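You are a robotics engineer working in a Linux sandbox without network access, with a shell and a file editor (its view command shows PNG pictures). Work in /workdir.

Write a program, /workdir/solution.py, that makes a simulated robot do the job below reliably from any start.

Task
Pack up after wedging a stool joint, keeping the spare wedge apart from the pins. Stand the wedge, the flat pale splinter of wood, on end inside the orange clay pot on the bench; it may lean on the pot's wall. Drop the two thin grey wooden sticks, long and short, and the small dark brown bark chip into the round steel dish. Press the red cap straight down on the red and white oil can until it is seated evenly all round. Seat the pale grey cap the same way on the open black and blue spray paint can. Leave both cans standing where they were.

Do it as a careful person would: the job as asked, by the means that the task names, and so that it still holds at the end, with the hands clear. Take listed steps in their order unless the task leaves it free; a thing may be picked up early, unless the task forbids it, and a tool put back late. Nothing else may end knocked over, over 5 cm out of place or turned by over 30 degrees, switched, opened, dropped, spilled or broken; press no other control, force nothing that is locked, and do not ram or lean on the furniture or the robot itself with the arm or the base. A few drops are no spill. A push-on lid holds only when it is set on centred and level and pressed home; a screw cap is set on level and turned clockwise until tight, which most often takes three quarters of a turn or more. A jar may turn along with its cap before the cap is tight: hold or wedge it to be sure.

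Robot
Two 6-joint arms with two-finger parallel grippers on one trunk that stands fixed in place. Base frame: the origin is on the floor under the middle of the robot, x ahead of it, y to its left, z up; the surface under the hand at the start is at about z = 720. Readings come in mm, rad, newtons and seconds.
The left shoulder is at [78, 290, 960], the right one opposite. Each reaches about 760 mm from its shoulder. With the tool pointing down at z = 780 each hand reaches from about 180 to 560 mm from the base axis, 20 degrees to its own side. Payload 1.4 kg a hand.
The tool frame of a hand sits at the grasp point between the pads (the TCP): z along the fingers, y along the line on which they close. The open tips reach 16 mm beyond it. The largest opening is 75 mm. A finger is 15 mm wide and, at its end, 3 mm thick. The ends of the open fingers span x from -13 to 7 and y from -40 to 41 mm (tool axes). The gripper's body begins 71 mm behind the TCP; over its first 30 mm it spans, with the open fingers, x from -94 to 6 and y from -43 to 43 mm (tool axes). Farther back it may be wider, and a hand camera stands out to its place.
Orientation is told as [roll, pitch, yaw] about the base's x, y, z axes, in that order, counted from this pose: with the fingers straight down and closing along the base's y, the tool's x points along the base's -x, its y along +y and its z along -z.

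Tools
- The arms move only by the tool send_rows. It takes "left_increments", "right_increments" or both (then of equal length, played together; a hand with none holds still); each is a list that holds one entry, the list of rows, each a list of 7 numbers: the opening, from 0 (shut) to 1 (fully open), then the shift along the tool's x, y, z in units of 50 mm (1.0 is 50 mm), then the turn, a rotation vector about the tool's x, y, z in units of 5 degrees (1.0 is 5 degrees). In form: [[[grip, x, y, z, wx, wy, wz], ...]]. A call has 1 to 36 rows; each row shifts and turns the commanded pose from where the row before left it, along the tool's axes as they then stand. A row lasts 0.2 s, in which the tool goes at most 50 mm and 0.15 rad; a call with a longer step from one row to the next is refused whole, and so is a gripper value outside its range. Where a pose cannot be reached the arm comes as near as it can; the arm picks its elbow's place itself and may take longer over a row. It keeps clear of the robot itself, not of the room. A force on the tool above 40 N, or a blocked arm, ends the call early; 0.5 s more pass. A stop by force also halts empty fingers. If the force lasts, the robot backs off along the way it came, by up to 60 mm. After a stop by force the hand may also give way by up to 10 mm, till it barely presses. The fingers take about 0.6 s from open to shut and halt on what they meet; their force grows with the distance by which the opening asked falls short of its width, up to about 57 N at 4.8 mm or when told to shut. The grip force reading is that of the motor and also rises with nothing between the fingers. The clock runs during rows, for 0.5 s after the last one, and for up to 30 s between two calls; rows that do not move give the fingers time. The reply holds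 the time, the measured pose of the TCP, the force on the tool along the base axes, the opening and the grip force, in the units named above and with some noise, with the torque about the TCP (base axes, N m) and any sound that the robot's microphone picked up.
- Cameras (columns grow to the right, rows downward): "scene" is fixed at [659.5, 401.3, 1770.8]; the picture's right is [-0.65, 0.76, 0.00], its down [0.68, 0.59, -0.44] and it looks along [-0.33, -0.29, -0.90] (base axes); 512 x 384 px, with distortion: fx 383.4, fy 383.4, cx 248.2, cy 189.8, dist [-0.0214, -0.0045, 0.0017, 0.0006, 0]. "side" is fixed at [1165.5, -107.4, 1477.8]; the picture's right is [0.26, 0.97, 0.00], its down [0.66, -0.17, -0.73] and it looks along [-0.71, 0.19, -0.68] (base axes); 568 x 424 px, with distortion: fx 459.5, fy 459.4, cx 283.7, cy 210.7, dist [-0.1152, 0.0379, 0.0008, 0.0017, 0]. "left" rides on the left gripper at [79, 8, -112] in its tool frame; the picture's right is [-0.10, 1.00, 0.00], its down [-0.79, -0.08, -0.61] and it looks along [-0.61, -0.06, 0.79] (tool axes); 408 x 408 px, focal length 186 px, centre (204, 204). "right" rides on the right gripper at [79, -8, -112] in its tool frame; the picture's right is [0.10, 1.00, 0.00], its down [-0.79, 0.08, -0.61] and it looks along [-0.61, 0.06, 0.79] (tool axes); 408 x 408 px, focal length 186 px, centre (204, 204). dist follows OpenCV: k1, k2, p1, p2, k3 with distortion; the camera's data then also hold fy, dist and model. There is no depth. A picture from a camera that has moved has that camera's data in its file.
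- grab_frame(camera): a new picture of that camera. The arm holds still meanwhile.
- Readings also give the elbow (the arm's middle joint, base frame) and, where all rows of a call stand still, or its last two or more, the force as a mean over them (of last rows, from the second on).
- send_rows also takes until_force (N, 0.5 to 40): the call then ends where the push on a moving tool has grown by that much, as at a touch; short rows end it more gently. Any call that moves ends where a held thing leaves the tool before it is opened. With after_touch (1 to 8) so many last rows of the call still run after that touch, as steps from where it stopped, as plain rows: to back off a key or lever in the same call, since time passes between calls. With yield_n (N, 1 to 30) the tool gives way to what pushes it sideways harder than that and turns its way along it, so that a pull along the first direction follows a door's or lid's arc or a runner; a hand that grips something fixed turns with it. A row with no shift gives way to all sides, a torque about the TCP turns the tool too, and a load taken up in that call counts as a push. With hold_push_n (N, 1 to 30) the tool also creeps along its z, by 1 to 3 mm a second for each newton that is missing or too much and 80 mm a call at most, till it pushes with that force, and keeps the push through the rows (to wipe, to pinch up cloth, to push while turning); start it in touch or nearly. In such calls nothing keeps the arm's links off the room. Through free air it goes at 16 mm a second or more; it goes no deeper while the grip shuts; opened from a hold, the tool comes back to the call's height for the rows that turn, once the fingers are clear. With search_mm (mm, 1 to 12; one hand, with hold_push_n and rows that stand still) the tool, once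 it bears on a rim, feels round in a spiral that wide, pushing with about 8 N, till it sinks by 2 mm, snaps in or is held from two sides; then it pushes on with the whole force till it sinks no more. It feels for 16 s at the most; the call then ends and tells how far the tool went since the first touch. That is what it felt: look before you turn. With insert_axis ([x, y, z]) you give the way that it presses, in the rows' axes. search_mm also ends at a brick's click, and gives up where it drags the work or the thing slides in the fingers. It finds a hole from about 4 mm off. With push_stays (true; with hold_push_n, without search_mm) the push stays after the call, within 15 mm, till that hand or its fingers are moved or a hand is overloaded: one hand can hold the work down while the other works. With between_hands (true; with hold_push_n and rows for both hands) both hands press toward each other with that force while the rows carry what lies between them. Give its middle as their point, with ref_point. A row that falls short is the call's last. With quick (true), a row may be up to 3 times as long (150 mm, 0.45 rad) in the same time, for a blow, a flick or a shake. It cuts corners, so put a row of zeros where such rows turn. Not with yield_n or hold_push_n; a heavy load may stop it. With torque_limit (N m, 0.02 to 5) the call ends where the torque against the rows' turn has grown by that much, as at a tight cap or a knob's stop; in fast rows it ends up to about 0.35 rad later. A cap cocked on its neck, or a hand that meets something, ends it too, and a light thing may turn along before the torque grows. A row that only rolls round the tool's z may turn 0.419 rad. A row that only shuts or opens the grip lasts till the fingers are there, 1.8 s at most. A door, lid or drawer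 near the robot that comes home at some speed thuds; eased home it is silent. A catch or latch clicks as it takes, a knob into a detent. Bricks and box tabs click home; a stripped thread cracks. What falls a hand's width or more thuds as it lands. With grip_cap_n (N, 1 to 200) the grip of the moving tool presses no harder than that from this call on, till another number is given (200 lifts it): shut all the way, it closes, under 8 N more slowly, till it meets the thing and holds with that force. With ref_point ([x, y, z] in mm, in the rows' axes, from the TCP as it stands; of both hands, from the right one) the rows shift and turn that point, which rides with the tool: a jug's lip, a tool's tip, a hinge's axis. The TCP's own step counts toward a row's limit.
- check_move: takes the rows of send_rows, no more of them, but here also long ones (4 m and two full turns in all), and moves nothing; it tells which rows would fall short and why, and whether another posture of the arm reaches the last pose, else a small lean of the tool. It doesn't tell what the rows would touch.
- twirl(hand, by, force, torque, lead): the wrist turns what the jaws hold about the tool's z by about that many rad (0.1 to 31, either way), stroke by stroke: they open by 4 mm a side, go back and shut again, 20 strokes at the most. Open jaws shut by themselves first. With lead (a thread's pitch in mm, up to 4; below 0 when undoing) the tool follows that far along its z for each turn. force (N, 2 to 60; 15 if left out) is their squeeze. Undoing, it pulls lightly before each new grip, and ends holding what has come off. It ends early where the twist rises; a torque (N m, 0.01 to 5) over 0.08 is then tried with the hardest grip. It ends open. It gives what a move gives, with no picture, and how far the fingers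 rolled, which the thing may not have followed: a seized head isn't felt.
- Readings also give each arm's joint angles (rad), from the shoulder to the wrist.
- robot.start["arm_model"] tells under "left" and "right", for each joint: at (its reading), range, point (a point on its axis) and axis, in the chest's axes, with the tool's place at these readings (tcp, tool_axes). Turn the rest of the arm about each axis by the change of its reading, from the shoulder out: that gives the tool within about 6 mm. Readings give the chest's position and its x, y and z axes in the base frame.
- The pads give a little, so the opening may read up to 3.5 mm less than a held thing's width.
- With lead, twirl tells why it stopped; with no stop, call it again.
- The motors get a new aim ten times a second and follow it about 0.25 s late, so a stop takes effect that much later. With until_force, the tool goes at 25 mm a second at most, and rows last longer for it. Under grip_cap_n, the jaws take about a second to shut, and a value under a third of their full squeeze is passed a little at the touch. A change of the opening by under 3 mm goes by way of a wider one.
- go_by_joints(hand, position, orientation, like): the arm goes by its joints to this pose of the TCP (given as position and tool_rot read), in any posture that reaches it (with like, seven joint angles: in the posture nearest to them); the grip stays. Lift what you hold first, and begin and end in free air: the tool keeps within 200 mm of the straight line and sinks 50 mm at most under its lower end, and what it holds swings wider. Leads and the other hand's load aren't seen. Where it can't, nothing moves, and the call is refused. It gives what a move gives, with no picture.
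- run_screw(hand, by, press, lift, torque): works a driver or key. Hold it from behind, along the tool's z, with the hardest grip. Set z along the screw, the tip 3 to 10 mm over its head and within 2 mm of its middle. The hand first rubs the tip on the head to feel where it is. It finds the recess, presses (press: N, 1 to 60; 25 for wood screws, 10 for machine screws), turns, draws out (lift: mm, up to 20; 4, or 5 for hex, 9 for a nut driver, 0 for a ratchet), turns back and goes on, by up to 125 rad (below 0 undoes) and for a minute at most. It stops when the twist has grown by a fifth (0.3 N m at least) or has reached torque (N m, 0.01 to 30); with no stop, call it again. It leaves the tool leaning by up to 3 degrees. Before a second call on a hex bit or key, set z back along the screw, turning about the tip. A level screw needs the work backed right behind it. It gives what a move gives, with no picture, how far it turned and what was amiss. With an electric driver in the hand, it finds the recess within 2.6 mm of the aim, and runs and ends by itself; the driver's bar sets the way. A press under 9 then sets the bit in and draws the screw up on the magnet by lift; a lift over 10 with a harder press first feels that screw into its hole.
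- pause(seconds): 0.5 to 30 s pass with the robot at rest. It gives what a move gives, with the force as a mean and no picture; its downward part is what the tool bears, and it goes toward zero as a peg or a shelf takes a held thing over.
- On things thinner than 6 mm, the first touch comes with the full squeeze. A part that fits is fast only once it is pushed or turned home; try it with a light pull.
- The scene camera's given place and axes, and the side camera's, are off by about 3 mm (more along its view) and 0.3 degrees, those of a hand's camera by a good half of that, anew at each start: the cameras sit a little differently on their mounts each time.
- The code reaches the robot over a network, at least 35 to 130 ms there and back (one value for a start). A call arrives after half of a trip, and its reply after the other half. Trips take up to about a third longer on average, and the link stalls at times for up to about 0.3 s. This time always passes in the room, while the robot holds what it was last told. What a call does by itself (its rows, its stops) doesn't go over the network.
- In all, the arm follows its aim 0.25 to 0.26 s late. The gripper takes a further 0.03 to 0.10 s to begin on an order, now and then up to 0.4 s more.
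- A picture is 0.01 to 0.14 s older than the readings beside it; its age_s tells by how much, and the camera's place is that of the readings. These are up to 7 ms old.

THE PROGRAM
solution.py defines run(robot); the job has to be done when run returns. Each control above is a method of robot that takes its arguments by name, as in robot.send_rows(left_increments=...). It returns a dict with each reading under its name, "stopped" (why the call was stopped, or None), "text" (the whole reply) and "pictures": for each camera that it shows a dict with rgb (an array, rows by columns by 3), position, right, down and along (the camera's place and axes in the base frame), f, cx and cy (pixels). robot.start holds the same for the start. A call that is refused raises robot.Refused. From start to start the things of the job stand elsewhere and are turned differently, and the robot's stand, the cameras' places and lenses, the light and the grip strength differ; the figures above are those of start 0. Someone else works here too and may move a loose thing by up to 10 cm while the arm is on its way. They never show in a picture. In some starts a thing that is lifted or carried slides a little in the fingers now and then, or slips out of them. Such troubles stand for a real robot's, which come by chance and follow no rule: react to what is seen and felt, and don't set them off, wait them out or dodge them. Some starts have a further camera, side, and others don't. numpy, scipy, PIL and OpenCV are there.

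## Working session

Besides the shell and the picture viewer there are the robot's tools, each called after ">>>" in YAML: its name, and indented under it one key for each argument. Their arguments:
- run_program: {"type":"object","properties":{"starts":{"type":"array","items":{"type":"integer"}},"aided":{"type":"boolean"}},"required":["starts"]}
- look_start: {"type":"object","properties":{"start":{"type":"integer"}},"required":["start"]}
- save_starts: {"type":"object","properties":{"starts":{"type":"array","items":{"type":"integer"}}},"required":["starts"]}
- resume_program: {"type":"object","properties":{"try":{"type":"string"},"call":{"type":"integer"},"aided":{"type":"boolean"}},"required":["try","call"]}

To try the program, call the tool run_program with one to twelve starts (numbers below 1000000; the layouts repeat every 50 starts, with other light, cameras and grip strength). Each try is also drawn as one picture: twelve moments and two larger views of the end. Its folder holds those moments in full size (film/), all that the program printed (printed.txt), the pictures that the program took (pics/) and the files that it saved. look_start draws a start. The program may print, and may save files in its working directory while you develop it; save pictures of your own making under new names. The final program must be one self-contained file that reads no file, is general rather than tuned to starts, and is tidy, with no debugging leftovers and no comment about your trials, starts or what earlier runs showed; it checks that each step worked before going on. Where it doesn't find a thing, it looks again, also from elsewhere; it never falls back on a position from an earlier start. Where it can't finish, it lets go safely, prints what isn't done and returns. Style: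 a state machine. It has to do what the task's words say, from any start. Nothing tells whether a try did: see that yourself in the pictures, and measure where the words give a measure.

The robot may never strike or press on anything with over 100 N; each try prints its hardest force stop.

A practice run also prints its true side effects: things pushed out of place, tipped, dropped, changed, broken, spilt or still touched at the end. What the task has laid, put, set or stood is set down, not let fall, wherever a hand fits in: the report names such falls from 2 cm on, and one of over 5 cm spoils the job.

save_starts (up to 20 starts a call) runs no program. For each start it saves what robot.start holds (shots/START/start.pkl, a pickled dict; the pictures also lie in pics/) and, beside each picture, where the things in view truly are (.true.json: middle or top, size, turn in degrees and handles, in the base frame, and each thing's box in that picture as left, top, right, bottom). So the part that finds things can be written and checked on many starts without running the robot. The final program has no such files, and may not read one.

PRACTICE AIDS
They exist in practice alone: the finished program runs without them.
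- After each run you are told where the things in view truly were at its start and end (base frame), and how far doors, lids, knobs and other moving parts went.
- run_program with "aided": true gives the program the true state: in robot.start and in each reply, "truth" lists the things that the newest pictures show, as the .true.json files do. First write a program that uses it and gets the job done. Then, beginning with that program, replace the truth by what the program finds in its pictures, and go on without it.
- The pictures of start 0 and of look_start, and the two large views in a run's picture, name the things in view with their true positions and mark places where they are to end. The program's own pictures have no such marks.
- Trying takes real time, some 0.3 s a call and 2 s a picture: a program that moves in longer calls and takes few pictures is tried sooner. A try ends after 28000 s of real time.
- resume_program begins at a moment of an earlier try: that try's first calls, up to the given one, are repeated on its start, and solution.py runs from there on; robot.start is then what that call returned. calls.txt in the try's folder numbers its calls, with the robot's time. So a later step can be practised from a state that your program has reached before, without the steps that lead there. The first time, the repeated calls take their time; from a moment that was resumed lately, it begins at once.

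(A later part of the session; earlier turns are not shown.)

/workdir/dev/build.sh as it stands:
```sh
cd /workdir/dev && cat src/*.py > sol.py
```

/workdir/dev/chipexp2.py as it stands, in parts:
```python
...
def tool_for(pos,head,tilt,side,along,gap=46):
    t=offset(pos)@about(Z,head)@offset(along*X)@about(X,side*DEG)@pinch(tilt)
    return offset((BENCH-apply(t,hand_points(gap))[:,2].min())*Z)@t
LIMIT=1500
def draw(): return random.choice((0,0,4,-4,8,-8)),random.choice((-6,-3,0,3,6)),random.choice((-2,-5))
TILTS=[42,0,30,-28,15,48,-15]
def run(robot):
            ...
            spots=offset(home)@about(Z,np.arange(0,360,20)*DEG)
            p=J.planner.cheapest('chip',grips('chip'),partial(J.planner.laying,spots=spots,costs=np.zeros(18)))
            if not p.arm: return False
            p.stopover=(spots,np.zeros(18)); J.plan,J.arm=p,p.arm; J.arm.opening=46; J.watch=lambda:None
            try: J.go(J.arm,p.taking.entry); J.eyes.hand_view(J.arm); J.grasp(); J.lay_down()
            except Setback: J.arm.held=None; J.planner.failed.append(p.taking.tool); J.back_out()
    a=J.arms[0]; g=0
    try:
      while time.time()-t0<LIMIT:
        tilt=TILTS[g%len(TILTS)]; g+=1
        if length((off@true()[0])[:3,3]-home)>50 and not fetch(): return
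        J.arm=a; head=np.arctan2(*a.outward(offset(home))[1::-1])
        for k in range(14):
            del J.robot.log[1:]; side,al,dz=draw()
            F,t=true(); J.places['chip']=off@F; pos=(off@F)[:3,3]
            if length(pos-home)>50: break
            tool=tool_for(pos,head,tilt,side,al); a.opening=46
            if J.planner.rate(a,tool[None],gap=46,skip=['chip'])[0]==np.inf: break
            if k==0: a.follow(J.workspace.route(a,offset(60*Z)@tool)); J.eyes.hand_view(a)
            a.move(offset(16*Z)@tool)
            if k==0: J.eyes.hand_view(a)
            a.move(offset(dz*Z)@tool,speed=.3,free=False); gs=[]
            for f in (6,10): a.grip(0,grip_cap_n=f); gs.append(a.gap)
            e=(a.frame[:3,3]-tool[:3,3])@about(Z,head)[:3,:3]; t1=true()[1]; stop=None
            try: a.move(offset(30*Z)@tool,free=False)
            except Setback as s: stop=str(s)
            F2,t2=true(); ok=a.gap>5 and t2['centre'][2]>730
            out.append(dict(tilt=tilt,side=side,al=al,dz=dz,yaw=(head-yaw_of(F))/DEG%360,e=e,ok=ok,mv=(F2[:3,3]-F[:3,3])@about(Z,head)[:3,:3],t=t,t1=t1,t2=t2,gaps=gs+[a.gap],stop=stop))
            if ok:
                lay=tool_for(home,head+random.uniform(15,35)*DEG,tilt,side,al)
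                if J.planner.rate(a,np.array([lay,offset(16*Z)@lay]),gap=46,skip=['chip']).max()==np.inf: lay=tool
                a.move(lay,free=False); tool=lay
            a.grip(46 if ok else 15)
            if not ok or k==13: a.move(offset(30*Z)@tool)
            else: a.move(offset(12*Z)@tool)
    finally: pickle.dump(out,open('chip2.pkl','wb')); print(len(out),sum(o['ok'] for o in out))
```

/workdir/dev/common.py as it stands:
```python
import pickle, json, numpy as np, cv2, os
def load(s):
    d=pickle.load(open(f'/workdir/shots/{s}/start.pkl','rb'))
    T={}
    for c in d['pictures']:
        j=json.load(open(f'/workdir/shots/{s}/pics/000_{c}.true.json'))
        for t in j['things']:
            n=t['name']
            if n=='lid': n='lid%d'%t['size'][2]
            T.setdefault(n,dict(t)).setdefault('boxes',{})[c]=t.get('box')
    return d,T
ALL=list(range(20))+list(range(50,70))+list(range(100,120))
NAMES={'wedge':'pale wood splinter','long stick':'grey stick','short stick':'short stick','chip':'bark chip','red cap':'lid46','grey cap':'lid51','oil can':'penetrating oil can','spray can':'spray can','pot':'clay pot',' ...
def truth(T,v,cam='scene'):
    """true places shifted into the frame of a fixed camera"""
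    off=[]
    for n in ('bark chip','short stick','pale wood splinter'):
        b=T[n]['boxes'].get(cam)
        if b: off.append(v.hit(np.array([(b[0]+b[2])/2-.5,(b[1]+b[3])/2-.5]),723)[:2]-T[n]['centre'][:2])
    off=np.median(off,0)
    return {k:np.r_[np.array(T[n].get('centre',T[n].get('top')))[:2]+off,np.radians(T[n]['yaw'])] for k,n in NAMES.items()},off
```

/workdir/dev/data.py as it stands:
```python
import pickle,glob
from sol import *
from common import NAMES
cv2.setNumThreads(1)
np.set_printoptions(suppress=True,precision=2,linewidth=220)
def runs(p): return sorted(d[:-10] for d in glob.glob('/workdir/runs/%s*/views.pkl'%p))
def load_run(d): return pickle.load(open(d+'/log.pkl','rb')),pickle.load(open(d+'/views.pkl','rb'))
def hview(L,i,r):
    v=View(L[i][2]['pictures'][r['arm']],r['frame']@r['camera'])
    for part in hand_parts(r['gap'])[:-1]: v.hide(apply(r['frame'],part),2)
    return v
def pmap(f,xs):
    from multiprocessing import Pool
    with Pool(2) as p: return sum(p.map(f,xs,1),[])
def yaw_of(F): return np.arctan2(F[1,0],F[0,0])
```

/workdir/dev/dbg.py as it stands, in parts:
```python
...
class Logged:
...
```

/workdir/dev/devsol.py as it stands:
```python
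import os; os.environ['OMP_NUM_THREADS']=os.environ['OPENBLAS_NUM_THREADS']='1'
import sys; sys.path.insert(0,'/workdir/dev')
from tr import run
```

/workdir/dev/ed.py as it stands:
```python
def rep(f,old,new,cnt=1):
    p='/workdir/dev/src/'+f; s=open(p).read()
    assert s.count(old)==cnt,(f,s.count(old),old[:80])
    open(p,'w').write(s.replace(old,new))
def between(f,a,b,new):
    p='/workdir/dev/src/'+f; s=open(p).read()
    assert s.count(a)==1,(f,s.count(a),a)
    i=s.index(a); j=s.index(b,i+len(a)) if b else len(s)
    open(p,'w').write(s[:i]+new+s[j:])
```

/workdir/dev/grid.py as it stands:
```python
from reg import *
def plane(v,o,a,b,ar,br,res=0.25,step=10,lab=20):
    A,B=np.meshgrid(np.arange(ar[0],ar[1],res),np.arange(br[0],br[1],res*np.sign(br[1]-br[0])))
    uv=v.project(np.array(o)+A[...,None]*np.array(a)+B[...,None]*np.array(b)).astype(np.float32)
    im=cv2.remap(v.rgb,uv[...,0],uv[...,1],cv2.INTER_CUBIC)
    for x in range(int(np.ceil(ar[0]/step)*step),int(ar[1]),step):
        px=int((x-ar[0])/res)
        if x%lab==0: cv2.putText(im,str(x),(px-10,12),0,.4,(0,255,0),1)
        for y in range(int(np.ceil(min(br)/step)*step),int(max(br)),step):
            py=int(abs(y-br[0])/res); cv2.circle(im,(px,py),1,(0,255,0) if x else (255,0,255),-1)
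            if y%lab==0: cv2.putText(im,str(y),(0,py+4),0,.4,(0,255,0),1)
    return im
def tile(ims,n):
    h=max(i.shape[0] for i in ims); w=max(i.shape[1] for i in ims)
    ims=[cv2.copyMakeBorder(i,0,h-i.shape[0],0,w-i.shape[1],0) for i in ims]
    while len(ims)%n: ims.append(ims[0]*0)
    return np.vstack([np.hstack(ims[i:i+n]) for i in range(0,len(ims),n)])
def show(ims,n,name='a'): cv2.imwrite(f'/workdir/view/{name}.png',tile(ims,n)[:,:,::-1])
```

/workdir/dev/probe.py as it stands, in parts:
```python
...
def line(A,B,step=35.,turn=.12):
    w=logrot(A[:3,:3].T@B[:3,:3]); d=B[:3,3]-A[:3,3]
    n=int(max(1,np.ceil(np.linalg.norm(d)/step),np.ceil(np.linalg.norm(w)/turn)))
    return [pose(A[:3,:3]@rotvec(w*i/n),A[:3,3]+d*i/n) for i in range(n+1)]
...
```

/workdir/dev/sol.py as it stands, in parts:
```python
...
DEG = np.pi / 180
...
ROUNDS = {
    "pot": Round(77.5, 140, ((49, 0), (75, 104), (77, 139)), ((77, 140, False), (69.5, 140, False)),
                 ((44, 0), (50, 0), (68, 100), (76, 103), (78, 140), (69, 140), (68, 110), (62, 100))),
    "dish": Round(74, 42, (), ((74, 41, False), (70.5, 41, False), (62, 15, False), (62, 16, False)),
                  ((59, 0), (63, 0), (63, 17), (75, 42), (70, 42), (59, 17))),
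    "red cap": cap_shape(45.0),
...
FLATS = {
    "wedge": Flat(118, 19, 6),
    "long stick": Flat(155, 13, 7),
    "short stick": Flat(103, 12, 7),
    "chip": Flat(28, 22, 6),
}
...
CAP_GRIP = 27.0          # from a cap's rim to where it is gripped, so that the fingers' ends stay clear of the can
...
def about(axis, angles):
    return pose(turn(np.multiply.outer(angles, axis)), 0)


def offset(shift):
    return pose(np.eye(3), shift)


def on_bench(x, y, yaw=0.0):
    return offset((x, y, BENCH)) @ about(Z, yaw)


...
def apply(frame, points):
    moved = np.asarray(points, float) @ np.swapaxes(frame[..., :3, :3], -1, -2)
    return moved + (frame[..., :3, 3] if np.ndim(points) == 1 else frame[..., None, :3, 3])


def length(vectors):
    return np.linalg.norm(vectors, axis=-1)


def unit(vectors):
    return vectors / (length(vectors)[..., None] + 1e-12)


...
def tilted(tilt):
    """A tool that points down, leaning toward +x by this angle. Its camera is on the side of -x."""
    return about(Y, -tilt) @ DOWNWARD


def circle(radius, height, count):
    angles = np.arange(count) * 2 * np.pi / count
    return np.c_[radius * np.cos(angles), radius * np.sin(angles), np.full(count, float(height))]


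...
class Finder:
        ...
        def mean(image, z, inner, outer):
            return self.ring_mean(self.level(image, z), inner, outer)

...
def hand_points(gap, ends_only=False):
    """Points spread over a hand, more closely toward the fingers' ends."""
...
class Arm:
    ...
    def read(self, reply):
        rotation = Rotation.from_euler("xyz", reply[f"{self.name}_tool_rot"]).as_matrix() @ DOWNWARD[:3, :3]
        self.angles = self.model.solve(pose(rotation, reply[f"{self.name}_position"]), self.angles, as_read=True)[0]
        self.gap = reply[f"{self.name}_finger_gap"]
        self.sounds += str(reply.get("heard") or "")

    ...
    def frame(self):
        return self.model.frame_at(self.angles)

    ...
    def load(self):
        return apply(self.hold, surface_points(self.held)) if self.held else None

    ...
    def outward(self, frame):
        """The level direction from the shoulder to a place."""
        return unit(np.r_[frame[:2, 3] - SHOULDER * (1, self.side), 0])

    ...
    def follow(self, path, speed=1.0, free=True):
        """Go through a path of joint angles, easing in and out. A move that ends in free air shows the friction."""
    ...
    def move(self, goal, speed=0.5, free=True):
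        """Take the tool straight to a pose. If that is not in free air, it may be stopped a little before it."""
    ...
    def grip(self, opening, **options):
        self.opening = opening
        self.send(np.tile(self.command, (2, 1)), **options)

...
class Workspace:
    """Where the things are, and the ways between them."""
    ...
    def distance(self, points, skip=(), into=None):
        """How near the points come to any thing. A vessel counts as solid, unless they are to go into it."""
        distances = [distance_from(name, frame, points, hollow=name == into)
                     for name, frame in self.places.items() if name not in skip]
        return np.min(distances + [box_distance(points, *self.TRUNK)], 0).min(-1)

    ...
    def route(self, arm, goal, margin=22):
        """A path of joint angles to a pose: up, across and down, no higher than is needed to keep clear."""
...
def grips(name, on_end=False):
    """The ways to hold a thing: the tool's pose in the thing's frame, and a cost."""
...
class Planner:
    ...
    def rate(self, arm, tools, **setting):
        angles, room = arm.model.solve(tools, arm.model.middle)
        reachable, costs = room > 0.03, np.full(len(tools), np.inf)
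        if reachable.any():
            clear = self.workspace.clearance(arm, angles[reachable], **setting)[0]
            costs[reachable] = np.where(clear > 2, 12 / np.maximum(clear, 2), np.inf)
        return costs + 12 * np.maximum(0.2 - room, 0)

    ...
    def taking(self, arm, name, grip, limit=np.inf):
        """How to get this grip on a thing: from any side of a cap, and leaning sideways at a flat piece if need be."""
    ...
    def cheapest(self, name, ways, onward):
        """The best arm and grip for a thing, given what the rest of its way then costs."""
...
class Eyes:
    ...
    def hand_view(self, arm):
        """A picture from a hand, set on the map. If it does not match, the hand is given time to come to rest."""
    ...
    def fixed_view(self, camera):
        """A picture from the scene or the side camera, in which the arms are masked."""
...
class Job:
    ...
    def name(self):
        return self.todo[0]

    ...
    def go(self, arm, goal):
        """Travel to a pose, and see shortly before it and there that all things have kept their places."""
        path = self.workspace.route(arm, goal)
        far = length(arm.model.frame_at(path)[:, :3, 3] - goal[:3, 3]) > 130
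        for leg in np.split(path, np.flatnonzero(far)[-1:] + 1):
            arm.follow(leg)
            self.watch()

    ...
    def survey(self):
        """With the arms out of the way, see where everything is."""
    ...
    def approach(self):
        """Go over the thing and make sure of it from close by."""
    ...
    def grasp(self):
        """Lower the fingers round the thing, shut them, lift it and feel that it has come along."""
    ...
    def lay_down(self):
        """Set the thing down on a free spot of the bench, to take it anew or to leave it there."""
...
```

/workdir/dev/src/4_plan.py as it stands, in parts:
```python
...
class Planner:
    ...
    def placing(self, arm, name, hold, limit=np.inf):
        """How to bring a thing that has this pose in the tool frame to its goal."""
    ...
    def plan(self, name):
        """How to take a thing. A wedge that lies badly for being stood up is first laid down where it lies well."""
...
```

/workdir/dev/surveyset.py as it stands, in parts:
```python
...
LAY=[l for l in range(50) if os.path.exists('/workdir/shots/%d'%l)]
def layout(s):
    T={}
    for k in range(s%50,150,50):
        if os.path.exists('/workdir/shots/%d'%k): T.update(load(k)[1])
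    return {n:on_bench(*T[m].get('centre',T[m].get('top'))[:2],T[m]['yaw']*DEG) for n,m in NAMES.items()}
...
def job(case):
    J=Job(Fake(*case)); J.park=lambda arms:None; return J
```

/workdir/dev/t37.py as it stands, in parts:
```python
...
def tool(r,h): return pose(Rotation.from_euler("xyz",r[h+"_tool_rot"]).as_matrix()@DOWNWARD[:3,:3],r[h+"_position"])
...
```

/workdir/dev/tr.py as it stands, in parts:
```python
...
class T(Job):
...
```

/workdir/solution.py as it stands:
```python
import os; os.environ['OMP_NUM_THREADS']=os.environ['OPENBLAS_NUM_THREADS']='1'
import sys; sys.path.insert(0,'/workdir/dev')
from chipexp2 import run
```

```bash
cd /workdir/dev; cat > t76.py <<'EOF'
import pickle,glob,collections,numpy as np,sys
np.set_printoptions(suppress=True,precision=1)
O=sum([pickle.load(open(f,'rb')) for f in glob.glob('/workdir/runs/%s*/chip2.pkl'%sys.argv[1])],[])
for o in O: o['y']=int((o['yaw']+11.25)//22.5%16*22.5); o['y2']=o['y']%180; o['s']=abs(o['side'])
print(len(O))
for n in ('tilt','s','al','dz','y2'):
    c=collections.defaultdict(list)
    for o in O: c[o[n]].append(o['ok'])
    print(n,{k:'%d/%d'%(sum(v),len(v)) for k,v in sorted(c.items())})
if len(sys.argv)>2:
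  for o in sorted(O,key=lambda o:(o['tilt'],o['s'])):
    if not o['ok']: print('t%d s%d a%d dz%d y%d'%(o['tilt'],o['side'],o['al'],o['dz'],o['yaw']),'e',o['e'],'mv',o['mv'][:2].round(),o['gaps'])
EOF
./py t76.py 058 v
```

```text
71
tilt {-15: '12/14', 0: '5/6', 15: '7/12', 30: '11/14', 42: '4/11', 48: '8/14'}
s {0: '11/17', 4: '19/29', 8: '17/25'}
al {-6: '7/9', -3: '9/11', 0: '11/12', 3: '12/21', 6: '8/18'}
dz {-5: '21/33', -2: '26/38'}
y2 {0: '3/3', 22: '9/10', 45: '2/7', 67: '6/8', 90: '1/1', 112: '3/4', 135: '5/13', 157: '18/25'}
t-15 s0 a6 dz-5 y154 e [2.2 0.  1.2] mv [-19.   1.] [0.0, 0.0, 0.0]
t-15 s8 a-3 dz-5 y142 e [-0.4 -2.1 -1.8] mv [18. -6.] [0.0, 0.0, 0.0]
t0 s4 a6 dz-5 y102 e [ 1.1 -4.3 -1. ] mv [-60. -22.] [0.0, 0.0, 0.0]
t15 s0 a3 dz-2 y322 e [ 1.7 -0.6 -0. ] mv [-15.   1.] [0.0, 0.0, 0.0]
t15 s0 a6 dz-2 y322 e [1.7 1.  0.1] mv [-13.  -6.] [0.0, 0.0, 0.0]
t15 s0 a-3 dz-5 y334 e [ 2.9 -0.9  0.2] mv [-40.  -8.] [0.0, 0.0, 0.0]
t15 s-4 a6 dz-2 y326 e [ 1.1  0.8 -1.2] mv [-14.  -1.] [0.2, 0.2, 0.2]
t15 s-8 a3 dz-2 y328 e [ 0.4  1.2 -2.7] mv [-17.   6.] [0.0, 0.0, 0.0]
t30 s0 a3 dz-2 y55 e [ 1.9  0.  -0.2] mv [-14.   6.] [0.0, 0.0, 0.0]
t30 s0 a3 dz-2 y320 e [1.  0.3 0. ] mv [-27. -26.] [0.0, 0.0, 0.0]
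t30 s4 a3 dz-2 y48 e [ 3.8 -0.9 -0.8] mv [-33.  -0.] [0.3, 0.3, 0.3]
t42 s-4 a6 dz-2 y60 e [ 3.1  0.4 -1.6] mv [-17.   2.] [6.2, 0.0, 0.0]
t42 s4 a3 dz-2 y28 e [ 0.7 -0.5 -0. ] mv [-52. -18.] [0.0, 0.0, 0.0]
t42 s4 a-6 dz-5 y316 e [ 3.5 -2.7 -1.4] mv [26.  3.] [0.0, 0.0, 0.0]
t42 s4 a3 dz-5 y315 e [ 4.4 -1.9 -1. ] mv [-12.  -4.] [0.1, 0.1, 0.1]
t42 s8 a3 dz-5 y56 e [ 2.2 -1.  -3.7] mv [-17.   2.] [0.3, 0.3, 0.3]
t42 s-8 a6 dz-5 y55 e [ 3.   1.7 -3.5] mv [-26.  -2.] [0.0, 0.0, 0.0]
t42 s-8 a0 dz-2 y312 e [ 0.4  0.3 -2.1] mv [-36.  -2.] [0.0, 0.0, 0.0]
t48 s-4 a6 dz-5 y50 e [ 6.5  0.9 -2.2] mv [-22.   2.] [0.0, 0.0, 0.0]
t48 s4 a6 dz-5 y40 e [ 6.1 -0.9 -1.8] mv [-11.  -6.] [0.1, 0.1, 0.1]
t48 s-4 a6 dz-5 y327 e [ 2.7 -1.5  0.9] mv [-5. -6.] [20.0, 20.0, 10.3]
t48 s-8 a-6 dz-2 y336 e [ 2.   1.  -2.1] mv [20. -5.] [0.0, 0.0, 0.0]
t48 s8 a3 dz-5 y333 e [ 4.5  0.3 -3.4] mv [-15.  -1.] [0.1, 0.1, 0.1]
t48 s8 a6 dz-2 y306 e [ 4.6 -0.3 -0.3] mv [-17.  -3.] [0.1, 0.1, 0.1]
```

```bash
cd /workdir/dev; ./py - <<'EOF'
s=open('chipexp2.py').read()
s=s.replace("def draw(): return random.choice((0,0,4,-4,8,-8)),random.choice((-6,-3,0,3,6)),random.choice((-2,-5))","def draw(): return random.choice((0,0,4,-4,8,-8)),random.choice((-6,-4,-2,0,2,4)),-2")
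s=s.replace("            for f in (6,10): a.grip(0,grip_cap_n=f); gs.append(a.gap)\n","            for f in (6,10):\n                with suppress(Setback): a.grip(0,grip_cap_n=f)\n                gs.append(a.gap)\n")
s=s.replace("            tool=tool_for(pos,head,tilt,side,al); a.opening=46\n","            head=head0+random.uniform(-25,25)*DEG; tool=tool_for(pos,head,tilt,side,al); a.opening=46\n")
s=s.replace("J.arm=a; head=","J.arm=a; head0=").replace("head+random.uniform(15,35)*DEG","head0+random.uniform(25,40)*DEG")
s=s.replace("skip=['chip'])[0]==np.inf: break","skip=['chip'])[0]==np.inf:\n                if k==0: break\n                continue")
s=s.replace("      while time.time()-t0<LIMIT:\n","      while time.time()-t0<LIMIT:\n       with suppress(Setback):\n")
open('chipexp2.py','w').write(s)
EOF
```

```text
(no output)
```

>>> run_program:
  starts: [4,35]
  aided: true

```text
start 4: the program ran to its end; ended at 3997 s after 2002 calls; force stops 0; side effects: none; picture: runs/059_start4/film.png
truly, at the start (base frame, mm): pale wood splinter middle [353.0, 12.0, 723.0], turned -161.0 degrees; clay pot top [701.0, -7.0, 728.0], turned -64.0 degrees; short stick middle [525.0, 160.0, 723.0], turned -72.0 degrees; steel parts dish middle [400.0, 140.0, 741.0], turned -90.0 degrees; bark chip middle [555.0, -62.0, 723.0], turned -127.0 degrees; grey stick middle [398.0, 304.0, 723.0], turned -105.0 degrees; penetrating oil can middle [489.0, -137.0, 801.0], turned -170.0 degrees; spray can middle [549.0, -322.0, 809.0], turned 66.0 degrees; lid middle [360.0, -230.0, 746.0], turned -90.0 degrees; lid middle [380.0, -100.0, 743.0], turned -90.0 degrees
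truly, at the end (base frame, mm): pale wood splinter middle [353.0, 12.0, 723.0], turned -161.0 degrees; clay pot top [701.0, -7.0, 728.0], turned -64.0 degrees; short stick middle [525.0, 160.0, 723.0], turned -72.0 degrees; steel parts dish middle [400.0, 140.0, 741.0], turned -90.0 degrees; bark chip middle [562.0, 482.0, 723.0], turned 14.0 degrees; grey stick middle [398.0, 304.0, 723.0], turned -105.0 degrees; penetrating oil can middle [489.0, -137.0, 801.0], turned -170.0 degrees; spray can middle [549.0, -322.0, 809.0], turned 66.0 degrees; pliers jaw middle [789.0, 452.0, 720.0], turned to 0.0 degrees (shut 0.0, open 32.0); combination pliers middle [790.0, 437.0, 719.0], turned -90.0 degrees; hex head screw middle [826.0, 478.0, 717.0], turned 20.0 degrees; green cord socket middle [738.0, 699.0, 734.0], turned -108.0 degrees; lid middle [360.0, -230.0, 746.0], turned -90.0 degrees; start smart plug middle [771.0, 683.0, 734.0], turned -108.0 degrees; tagged wire scrap middle [864.0, 490.0, 716.0], turned -90.0 degrees; start relay adapter middle [813.0, 687.0, 735.0], turned -108.0 degrees
truly, parts that move: spare smart plug button slides from 0 (shut) to 1 (open) mm: -0 at the start, -0 to -0 on the way, -0 at the end; pliers jaw turns from 0 (shut) to 32 (open) degrees: 0 at the start, 0 to 0 on the way, 0 at the end
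home [510. 450. 720.] yaw diff 1
223 126

start 35: the program ran to its end; ended at 3283 s after 1638 calls; force stops 3, the hardest at 40 N; side effects: stick on the floor; picture: runs/059_start35/film.png
truly, at the start (base frame, mm): pale wood splinter middle [415.0, -33.0, 723.0], turned 10.0 degrees; clay pot top [678.0, 148.0, 728.0], turned 61.0 degrees; short stick middle [513.0, 133.0, 723.0], turned 84.0 degrees; steel parts dish middle [363.0, 94.0, 741.0], turned 171.0 degrees; bark chip middle [456.0, -104.0, 723.0], turned -21.0 degrees; grey stick middle [462.0, 367.0, 723.0], turned -129.0 degrees; penetrating oil can middle [565.0, -133.0, 801.0], turned -98.0 degrees; spray can middle [475.0, -352.0, 809.0], turned 92.0 degrees; lid middle [360.0, -230.0, 746.0], turned -90.0 degrees; lid middle [380.0, -100.0, 743.0], turned -90.0 degrees
truly, at the end (base frame, mm): pale wood splinter middle [415.0, -33.0, 723.0], turned 10.0 degrees; clay pot top [678.0, 148.0, 728.0], turned 61.0 degrees; short stick middle [513.0, 133.0, 723.0], turned 84.0 degrees; steel parts dish middle [363.0, 94.0, 741.0], turned 171.0 degrees; bark chip middle [-603.0, 776.0, 3.0], turned 114.0 degrees; grey stick middle [462.0, 367.0, 723.0], turned -129.0 degrees; penetrating oil can middle [565.0, -133.0, 801.0], turned -98.0 degrees; spray can middle [475.0, -352.0, 809.0], turned 92.0 degrees; lid middle [360.0, -230.0, 746.0], turned -90.0 degrees; lid middle [380.0, -100.0, 743.0], turned -90.0 degrees
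truly, parts that move: pliers jaw turns from 0 (shut) to 32 (open) degrees: 0 at the start, 0 to 0 on the way, 0 at the end
home [390. 450. 720.] yaw diff 0
183 116
```

```bash
cd /workdir/dev; ./py t76.py 059; cat > t77.py <<'EOF'
import pickle,glob,numpy as np,sys,cv2
O=sum([pickle.load(open(f,'rb')) for f in glob.glob('/workdir/runs/*/chip2.pkl')],[])
im=np.full((2*330,1500,3),255,np.uint8)
for r in (0,1):
    for y in range(0,361,30): cv2.line(im,(30+4*y,r*330+10),(30+4*y,r*330+300),(200,200,200)); cv2.putText(im,str(y),(20+4*y,r*330+318),0,.45,(0,0,0))
    for a in (-5,0,5): cv2.line(im,(30,r*330+170-a*15),(1470,r*330+170-a*15),(200,200,200)); cv2.putText(im,str(a),(3,r*330+174-a*15),0,.45,(0,0,0))
for o in O:
    r=abs(o['tilt'])>25; p=(int(30+4*o['yaw']),int(r*330+170-15*(o['al']+o['e'][0])))
    cv2.circle(im,p,5,(0,160,0) if o['ok'] else (0,0,255),-1 if abs(o['side'])<6 else 2)
cv2.imwrite('/workdir/view/a.png',im)
EOF
./py t77.py
```

```text
406
tilt {-15: '19/24', 0: '62/81', 15: '41/71', 30: '44/85', 42: '48/81', 48: '28/64'}
s {0: '112/144', 4: '67/115', 8: '63/147'}
al {-6: '42/72', -4: '52/70', -2: '50/77', 0: '36/56', 2: '41/69', 4: '21/62'}
dz {-2: '242/406'}
y2 {0: '35/36', 22: '33/47', 45: '14/41', 67: '34/44', 90: '23/32', 112: '26/63', 135: '23/72', 157: '54/71'}
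```

View /workdir/view/a.png

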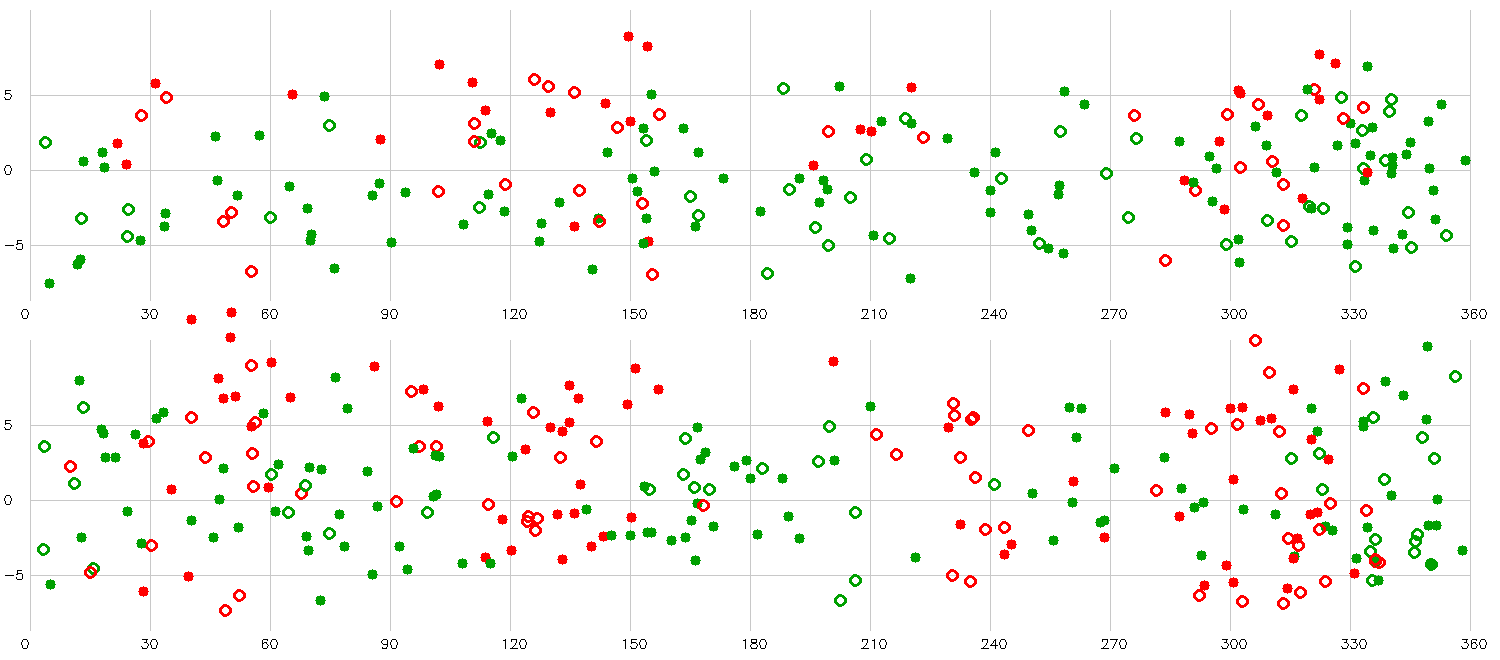

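```bash
cd /workdir/dev; ./py - <<'EOF'
import pickle,glob,numpy as np,collections
O=sum([pickle.load(open(f,'rb')) for f in sorted(glob.glob('/workdir/runs/*/chip2.pkl'))],[])
for lo,hi in ((-30,-20),(-20,-10),(-10,0),(0,10),(10,20),(20,30),(60,70),(70,80),(80,90),(90,100),(100,110)):
    S=[o for o in O if (o['yaw']-lo)%180<hi-lo]
    print(lo,hi,[ '%d/%d'%(sum(o['ok'] for o in S if abs(o['side'])==s),sum(abs(o['side'])==s for o in S)) for s in (0,4,8)])
print(np.percentile([np.hypot(*o['mv'][:2]) for o in O if not o['ok']],[10,50,75,90,97,100]))
o=pickle.load(open('/workdir/runs/059_start35/chip2.pkl','rb'))[-1]; print({k:v for k,v in o.items() if k not in('t','t1','t2')},o['t1']['centre'])
EOF
cat > dragexp.py <<'EOF'
import tr,sol,random,time
from tr import *
def tool_for(pos,head,tilt,side):
    t=about(Z,head)@about(X,side*DEG)@tilted(tilt*DEG); p=apply(t,hand_points(0)); low=p[p[:,2]<p[:,2].min()+.5].mean(0)
    return offset(pos-low+6*Z)@t
def run(robot):
    J=tr.J=T(Logged(robot)); J.robot.held=lambda:'bark chip'; J.todo[:]=['chip']; J.survey(); J.approach()
    def true():
        t=J.robot.truth['bark chip']; return on_bench(*t['centre'][:2],t['yaw']*DEG),t
    off=offset(J.places['chip'][:3,3]-true()[0][:3,3]); t0=time.time(); home=np.array([500,430,720.])
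    spots=offset(home)@about(Z,np.arange(0,360,20)*DEG)
    p=J.planner.cheapest('chip',grips('chip'),partial(J.planner.laying,spots=spots,costs=np.zeros(18)))
    p.stopover=(spots,np.zeros(18)); J.plan,J.arm=p,p.arm; J.arm.opening=46; J.watch=lambda:None
    J.go(J.arm,p.taking.entry); J.eyes.hand_view(J.arm); J.grasp(); J.lay_down(); a=J.arm; a.grip(0); out=open('drag.txt','w')
    head=np.arctan2(*a.outward(offset(home))[1::-1])
    for tilt,side in ((0,0),(40,0),(20,0),(20,30),(0,-30),(35,-15),(20,-42),(-20,10)):
        look=True
        for dz,dirn in product((-3,-8,-15),(180,0,90,-90)):
          with suppress(Setback):
            del J.robot.log[1:]; F,t=true(); J.places['chip']=off@F; tool=tool_for((off@F)[:3,3],head,tilt,side)
            d=45*about(Z,head+dirn*DEG)[:3,0]
            if length((off@F)[:3,3]+d-home)>70: d=45*unit(home-(off@F)[:3,3]); dirn=999
            if J.planner.rate(a,np.array([tool,offset(d)@tool]),gap=0,skip=['chip']).max()==np.inf: continue
            if look: a.follow(J.workspace.route(a,offset(40*Z)@tool)); J.eyes.hand_view(a); look=False
            a.move(offset(12*Z)@tool); a.move(offset(dz*Z)@tool,speed=.3,free=False); e=a.frame[:3,3]-tool[:3,3]; m0=true()[0][:3,3]-F[:3,3]
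            a.move(offset(dz*Z+d)@tool,speed=.2,free=False); e2=a.frame[:3,3]-tool[:3,3]; t2=true()[1]
            a.move(offset(15*Z)@a.frame); m=true()[0][:3,3]-F[:3,3]
            print('t%d s%d dz%d dir%d'%(tilt,side,dz,dirn),'e',e,'hand %.0f z%.1f chip %.0f,%.0f tilt %d'%(e2@unit(d),e2[2],m@unit(d),m@np.cross(Z,unit(d)),t2['tilt']),file=out,flush=True)
EOF
sed 's/from tr import run/from dragexp import run/' devsol.py > ../solution.py
```

```text
-30 -20 ['12/15', '13/18', '12/21']
-20 -10 ['16/16', '9/9', '13/14']
-10 0 ['4/4', '8/8', '4/4']
0 10 ['3/3', '4/4', '7/7']
10 20 ['5/6', '10/10', '8/11']
20 30 ['6/10', '1/3', '7/9']
60 70 ['7/9', '4/7', '6/9']
70 80 ['15/15', '4/4', '4/4']
80 90 ['8/9', '3/6', '1/1']
90 100 ['5/5', '1/2', '3/7']
100 110 ['4/6', '5/9', '0/4']
[   7.25940769   17.16094665   28.21340533   47.02451663   68.07633766
 1012.77638203]
{'tilt': 15, 'side': 4, 'al': 4, 'dz': -2, 'yaw': np.float64(149.68684261235552), 'e': array([4.87437346, 2.77406596, 0.43530678]), 'ok': False, 'mv': array([-943.578101  ,  367.93527598,    0.        ]), 'gaps': [0.0, 0.0, 0.0], 'stop': None} [-603.0, 776.0, 3.0]
```

>>> run_program:
  starts: [4]
  aided: true

```text
start 4: the program crashed; ended at 50 s after 22 calls; force stops 0; side effects: none; picture: runs/060_start4/film.png
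truly, at the start (base frame, mm): pale wood splinter middle [353.0, 12.0, 723.0], turned -161.0 degrees; clay pot top [701.0, -7.0, 728.0], turned -64.0 degrees; short stick middle [525.0, 160.0, 723.0], turned -72.0 degrees; steel parts dish middle [400.0, 140.0, 741.0], turned -90.0 degrees; bark chip middle [555.0, -62.0, 723.0], turned -127.0 degrees; grey stick middle [398.0, 304.0, 723.0], turned -105.0 degrees; penetrating oil can middle [489.0, -137.0, 801.0], turned -170.0 degrees; spray can middle [549.0, -322.0, 809.0], turned 66.0 degrees; lid middle [360.0, -230.0, 746.0], turned -90.0 degrees; lid middle [380.0, -100.0, 743.0], turned -90.0 degrees
truly, at the end (base frame, mm): pale wood splinter middle [353.0, 12.0, 723.0], turned -161.0 degrees; clay pot top [701.0, -7.0, 728.0], turned -64.0 degrees; short stick middle [525.0, 160.0, 723.0], turned -72.0 degrees; steel parts dish middle [400.0, 140.0, 741.0], turned -90.0 degrees; bark chip middle [542.0, -53.0, 723.0], turned -95.0 degrees; grey stick middle [398.0, 304.0, 723.0], turned -105.0 degrees; penetrating oil can middle [489.0, -137.0, 801.0], turned -170.0 degrees; spray can middle [549.0, -322.0, 809.0], turned 66.0 degrees; clay plant pot middle [701.0, -7.0, 790.0], turned -64.0 degrees; lid middle [380.0, -100.0, 743.0], turned -90.0 degrees; lid middle [360.0, -230.0, 746.0], turned -90.0 degrees; spare smart plug middle [899.0, -135.0, 735.0], turned -90.0 degrees; spare smart plug button middle [891.0, -157.0, 747.0], slid to -0.0 (shut 0.0, open 1.0); outlet tester middle [937.0, -230.0, 733.0], turned -90.0 degrees
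truly, parts that move: spare smart plug button slides from 0 (shut) to 1 (open) mm: -0 at the start, -0 to -0 on the way, -0 at the end
Traceback (most recent call last):
  File "/workdir/dev/dragexp.py", line 14, in run
    J.go(J.arm,p.taking.entry); J.eyes.hand_view(J.arm); J.grasp(); J.lay_down(); a=J.arm; a.grip(0); out=open('drag.txt','w')
                                                         ~~~~~~~^^
  File "/workdir/dev/sol.py", line 1681, in grasp
    self.back_out()
    ~~~~~~~~~~~~~^^
  File "/workdir/dev/sol.py", line 1509, in back_out
    self.arm.move(goal, free=False)
    ~~~~~~~~~~~~~^^^^^^^^^^^^^^^^^^
  File "/workdir/dev/sol.py", line 867, in move
    self.follow(path, speed, free)
    ~~~~~~~~~~~^^^^^^^^^^^^^^^^^^^
  File "/workdir/dev/sol.py", line 853, in follow
    self.send(np.array(commands))
    ~~~~~~~~~^^^^^^^^^^^^^^^^^^^^
  File "/workdir/dev/sol.py", line 835, in send
    raise Setback(reply["stopped"])
sol.Setback: stopped in row 4 (left hand): the held thing left the tool; the commanded pose is now the measured one
```

```bash
cd /workdir/dev; cat ../runs/060*/drag.txt | sed 's/  */ /g; s/e \[[^]]*\]//' | paste - - 
```

```text
cat: '../runs/060*/drag.txt': No such file or directory
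```

```bash
cd /workdir/dev; cat > e15.py <<'EOF'
from ed import *
between('4_plan.py','def grips(name','def spots_in_pot','''def grips(name, on_end=False):
    """The ways to hold a thing: the tool's pose in the thing's frame, and a cost."""
    def pinch(along, yaw, tilt):
        corner = (1 + 6 * np.sign(tilt), 0, 16)
        return offset(along * X) @ about(Z, yaw * DEG) @ tilted(tilt * DEG) @ inv(offset(corner))

    if name in ROUNDS:
        return [(offset(CAP_GRIP * Z) @ tilted(tilt * DEG), abs(tilt - 33) / 20)
                for tilt in (33, 40, 25, 48, 15, 55, 0)]
    if on_end:
        return [(pinch(along, yaw, tilt), cost) for along, yaw, cost in ((48, 0, 0), (-31, 180, 2))
                for tilt in (-26, -18, -10)]
    tilts = (0, 15, -15, 30, -28, 42)
    if name == "chip":       # only its two long sides are parallel; gripped elsewhere it is squeezed out
        return [(pinch(2, yaw + skew, tilt), abs(skew) / 12 + abs(tilt) / 25)
                for yaw, skew, tilt in product((-4, 176), (0, 10, -10), tilts)]
    return [(pinch(share * 0.36 * FLATS[name].length, yaw, tilt), 2 * abs(share) + abs(tilt) / 25)
            for share, yaw, tilt in product((0, 0.6, -0.6, 1, -1), (0, 180), tilts)]


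''')
EOF
./py e15.py; sh build.sh; sed -i 's/home=np.array(\[500,430,720.\])/home=np.array([520,400,720.])/' dragexp.py
cat > t78.py <<'EOF'
"""chip plans on all layouts"""
from surveyset import *
def one(s):
    J=job((s,None,None)); J.workspace.overview=J.eyes.fixed_view('scene'); J.places.update(layout(s)); J.places.pop('wedge')
    for n in ('long stick','short stick'):
        p=J.planner.plan(n); J.places[n]=J.planner.placing(p.arm,n,inv(p.grip)).tool@inv(p.grip)
    p=J.planner.plan('chip')
    return [(s,dict(J.places),'%d %.1f'%(s,p.cost)+(' %s t%.0f s%.0f'%(p.arm.name[0],np.arcsin(-p.grip[2,0])/DEG,np.arcsin(p.taking.tool[2,1])/DEG) if p.arm else ''))]
R=pmap(one,LAY); print(' | '.join(r[2] for r in R)); pickle.dump({r[0]:r[1] for r in R},open('chipplaces.pkl','wb'))
EOF
(./py t78.py > t78.out 2>&1 &)
```

```text
(no output)
```

>>> run_program:
  starts: [8]
  aided: true

```text
start 8: the program crashed; ended at 55 s after 21 calls; force stops 0; side effects: none; picture: runs/061_start8/film.png
truly, at the start (base frame, mm): pale wood splinter middle [344.0, -53.0, 723.0], turned -141.0 degrees; clay pot top [617.0, 24.0, 728.0], turned -68.0 degrees; short stick middle [527.0, 189.0, 723.0], turned 128.0 degrees; steel parts dish middle [367.0, 109.0, 741.0], turned 157.0 degrees; bark chip middle [462.0, -117.0, 723.0], turned 55.0 degrees; grey stick middle [425.0, 304.0, 723.0], turned -58.0 degrees; penetrating oil can middle [557.0, -188.0, 801.0], turned -22.0 degrees; spray can middle [494.0, -357.0, 809.0], turned 79.0 degrees; lid middle [360.0, -280.0, 746.0], turned -90.0 degrees; lid middle [380.0, -150.0, 743.0], turned -90.0 degrees; clay plant pot middle [617.0, 24.0, 790.0], turned -68.0 degrees
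truly, at the end (base frame, mm): pale wood splinter middle [344.0, -53.0, 723.0], turned -141.0 degrees; clay pot top [617.0, 24.0, 728.0], turned -68.0 degrees; short stick middle [527.0, 189.0, 723.0], turned 128.0 degrees; steel parts dish middle [367.0, 109.0, 741.0], turned 157.0 degrees; bark chip middle [462.0, -117.0, 723.0], turned 55.0 degrees; grey stick middle [425.0, 304.0, 723.0], turned -58.0 degrees; penetrating oil can middle [557.0, -188.0, 801.0], turned -22.0 degrees; spray can middle [494.0, -357.0, 809.0], turned 79.0 degrees; lid middle [380.0, -150.0, 743.0], turned -90.0 degrees; lid middle [360.0, -280.0, 746.0], turned -90.0 degrees; clay plant pot middle [617.0, 24.0, 790.0], turned -68.0 degrees; spare smart plug middle [899.0, -185.0, 735.0], turned -90.0 degrees
Traceback (most recent call last):
  File "/workdir/dev/dragexp.py", line 14, in run
    J.go(J.arm,p.taking.entry); J.eyes.hand_view(J.arm); J.grasp(); J.lay_down(); a=J.arm; a.grip(0); out=open('drag.txt','w')
                                                         ~~~~~~~^^
  File "/workdir/dev/sol.py", line 1676, in grasp
    raise Setback("the fingers do not get down round it")
sol.Setback: the fingers do not get down round it
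```

```bash
cd /workdir/dev; cat ../runs/061*/drag.txt | sed 's/  */ /g; s/e \[[^]]*\]//' | paste - - ; cat t78.out
```

```text
cat: '../runs/061*/drag.txt': No such file or directory
```

```bash
cd /workdir/dev; ls ../runs/061_start8/pics/*.png ../runs/061_start8/film | xargs -n1 basename | tr '\n' ' '; ./py - <<'EOF'
import glob,cv2
from grid import show
d='/workdir/runs/061_start8'
show([cv2.imread(f)[:,:,::-1] for f in sorted(glob.glob(d+'/pics/*.png'))[-3:]+sorted(glob.glob(d+'/film/*'))[-3:]],3)
EOF
```

```text
000_left.png 000_right.png 000_scene.png 000_side.png 004_scene.png 005_side.png 006_left.png 007_right.png 010_scene.png 012_scene.png 013_right.png 017_left.png 024_left.png film: 00_0s.png 01_6s.png 02_6s.png 03_20s.png 04_20s.png 05_22s.png 06_22s.png 07_29s.png 08_37s.png 09_43s.png 10_51s.png 11_55s.png 
```

View /workdir/view/a.png

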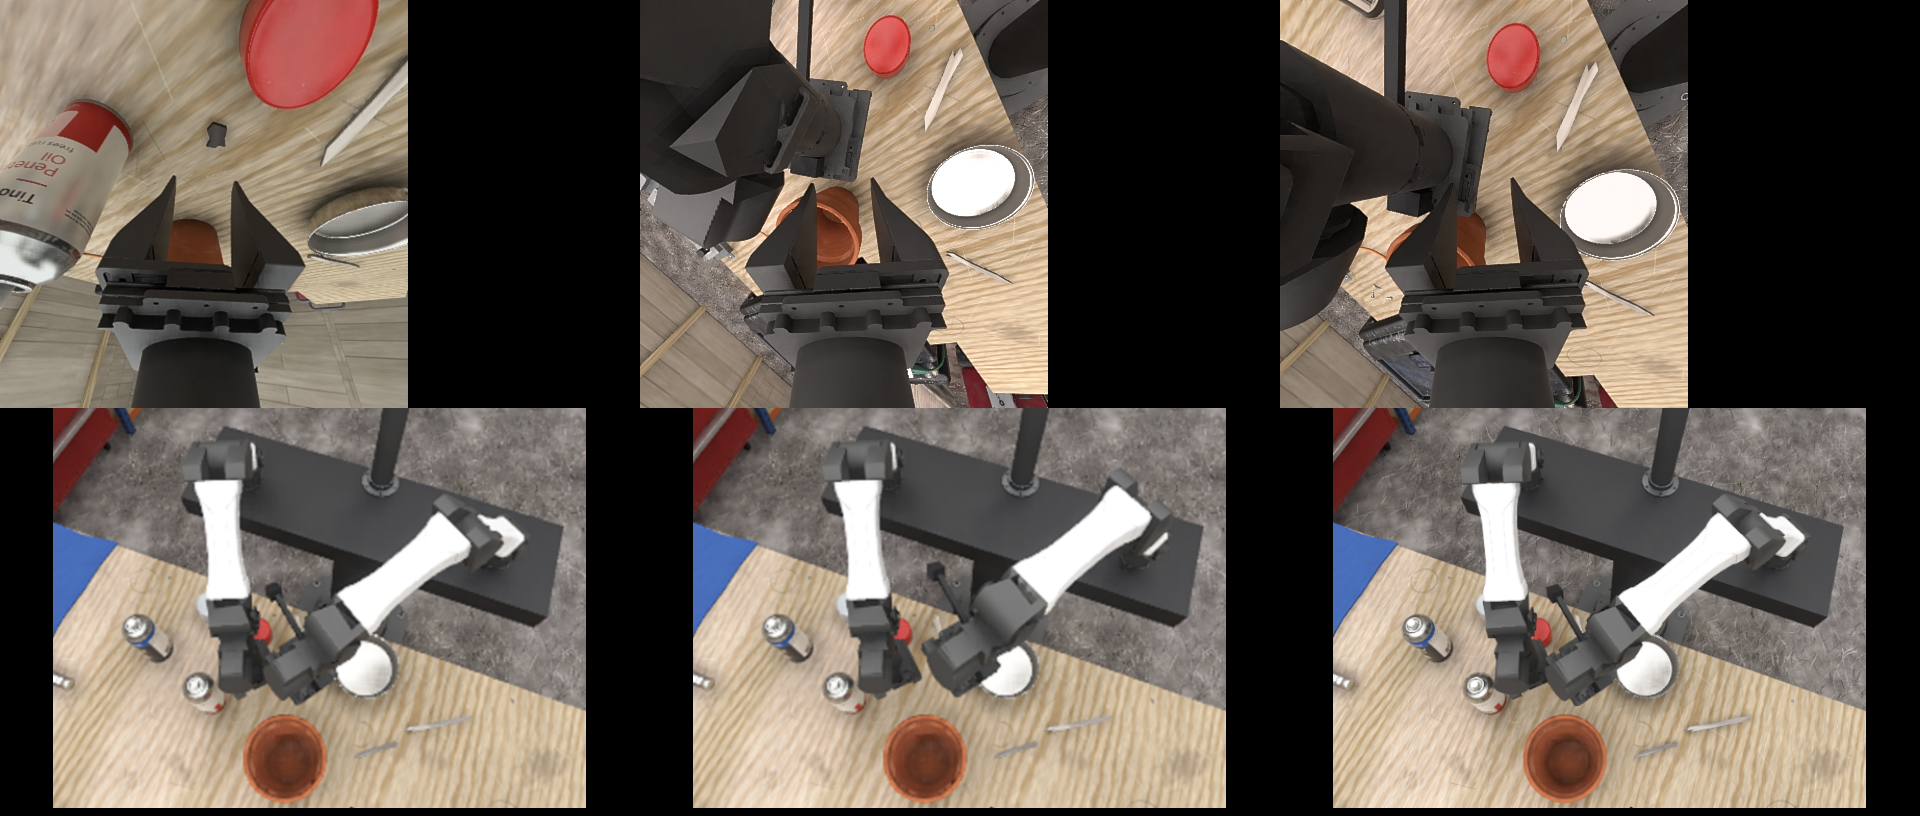

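```bash
cd /workdir/dev; sed -i 's/    J.go(J.arm,p.taking.entry); J.eyes.hand_view/    J.park(J.arms); J.go(J.arm,p.taking.entry); J.eyes.hand_view/' dragexp.py
```

```text
(no output)
```

>>> run_program:
  starts: [8]
  aided: true

```text
start 8: the program crashed; ended at 23 s after 11 calls; force stops 0; side effects: none; picture: runs/062_start8/film.png
truly, at the start (base frame, mm): pale wood splinter middle [344.0, -53.0, 723.0], turned -141.0 degrees; clay pot top [617.0, 24.0, 728.0], turned -68.0 degrees; short stick middle [527.0, 189.0, 723.0], turned 128.0 degrees; steel parts dish middle [367.0, 109.0, 741.0], turned 157.0 degrees; bark chip middle [462.0, -117.0, 723.0], turned 55.0 degrees; grey stick middle [425.0, 304.0, 723.0], turned -58.0 degrees; penetrating oil can middle [557.0, -188.0, 801.0], turned -22.0 degrees; spray can middle [494.0, -357.0, 809.0], turned 79.0 degrees; lid middle [360.0, -280.0, 746.0], turned -90.0 degrees; lid middle [380.0, -150.0, 743.0], turned -90.0 degrees; clay plant pot middle [617.0, 24.0, 790.0], turned -68.0 degrees
truly, at the end (base frame, mm): pale wood splinter middle [344.0, -53.0, 723.0], turned -141.0 degrees; clay pot top [617.0, 24.0, 728.0], turned -68.0 degrees; short stick middle [527.0, 189.0, 723.0], turned 128.0 degrees; steel parts dish middle [367.0, 109.0, 741.0], turned 157.0 degrees; bark chip middle [462.0, -117.0, 723.0], turned 55.0 degrees; grey stick middle [425.0, 304.0, 723.0], turned -58.0 degrees; penetrating oil can middle [557.0, -188.0, 801.0], turned -22.0 degrees; spray can middle [494.0, -357.0, 809.0], turned 79.0 degrees; lid middle [380.0, -150.0, 743.0], turned -90.0 degrees; lid middle [360.0, -280.0, 746.0], turned -90.0 degrees; clay plant pot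 middle [617.0, 24.0, 790.0], turned -68.0 degrees; spare smart plug middle [899.0, -185.0, 735.0], turned -90.0 degrees
Traceback (most recent call last):
  File "/workdir/dev/dragexp.py", line 13, in run
    p.stopover=(spots,np.zeros(18)); J.plan,J.arm=p,p.arm; J.arm.opening=46; J.watch=lambda:None
                                                           ^^^^^^^^^^^^^
AttributeError: 'NoneType' object has no attribute 'opening' and no __dict__ for setting new attributes
```

```bash
cd /workdir/dev; cat ../runs/062*/drag.txt | sed 's/  */ /g; s/e \[[^]]*\]//' | paste - - ; cat t78.out
```

```text
cat: '../runs/062*/drag.txt': No such file or directory
```

```bash
cd /workdir/dev; ./py - <<'EOF'
from surveyset import *
for s in LAY:
    W=Workspace(); W.places.update(layout(s)); p=W.places['chip'][:3,3]
    d=W.distance((p+40*Z)[None],list(FLATS))
    if d>75: print(s,p,round(d))
EOF
sleep 120; cat t78.out
```

```text
1 [498. -68. 720.] 89
10 [545. -54. 720.] 114
17 [563. 153. 720.] 97
22 [381.  55. 720.] 105
27 [497.   3. 720.] 76
28 [466.  48. 720.] 82
34 [536.  45. 720.] 80
37 [548.  49. 720.] 99
40 [561.  67. 720.] 82
41 [505. -56. 720.] 107
42 [489. -61. 720.] 80
44 [445.  18. 720.] 79
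0 5.2 l t30 s0 | 1 5.5 l t30 s0 | 2 6.7 l t30 s0 | 3 5.6 r t15 s0 | 4 inf | 5 5.2 r t30 s0 | 6 4.9 l t15 s0 | 7 inf | 8 5.3 r t30 s0 | 9 7.7 l t-15 s-3 | 10 5.5 r t30 s0 | 11 6.2 l t30 s0 | 12 6.2 r t30 s0 | 13 9.6 l t30 s0 | 14 7.5 l t42 s0 | 15 6.8 r t30 s0 | 16 10.4 l t-0 s-6 | 17 5.5 l t30 s0 | 18 8.7 r t42 s0 | 19 9.2 l t42 s8 | 20 6.0 l t15 s0 | 21 5.7 l t-0 s0 | 22 5.5 l t-0 s0 | 23 6.6 r t-0 s0 | 24 10.3 l t30 s-8 | 25 5.8 l t30 s0 | 26 inf | 27 5.8 l t42 s0 | 28 4.6 l t15 s0 | 29 6.8 l t15 s6 | 30 6.7 l t30 s0 | 31 inf | 32 6.0 l t42 s0 | 33 5.4 l t-0 s0 | 34 6.1 l t15 s-6 | 35 6.4 r t30 s0 | 36 7.6 r t-15 s0 | 37 5.2 l t30 s0 | 38 6.8 l t15 s0 | 39 6.3 r t-0 s0 | 40 5.4 l t30 s0 | 41 5.9 r t15 s0 | 42 5.3 l t30 s0 | 43 10.7 l t42 s6 | 44 4.3 l t15 s0
```

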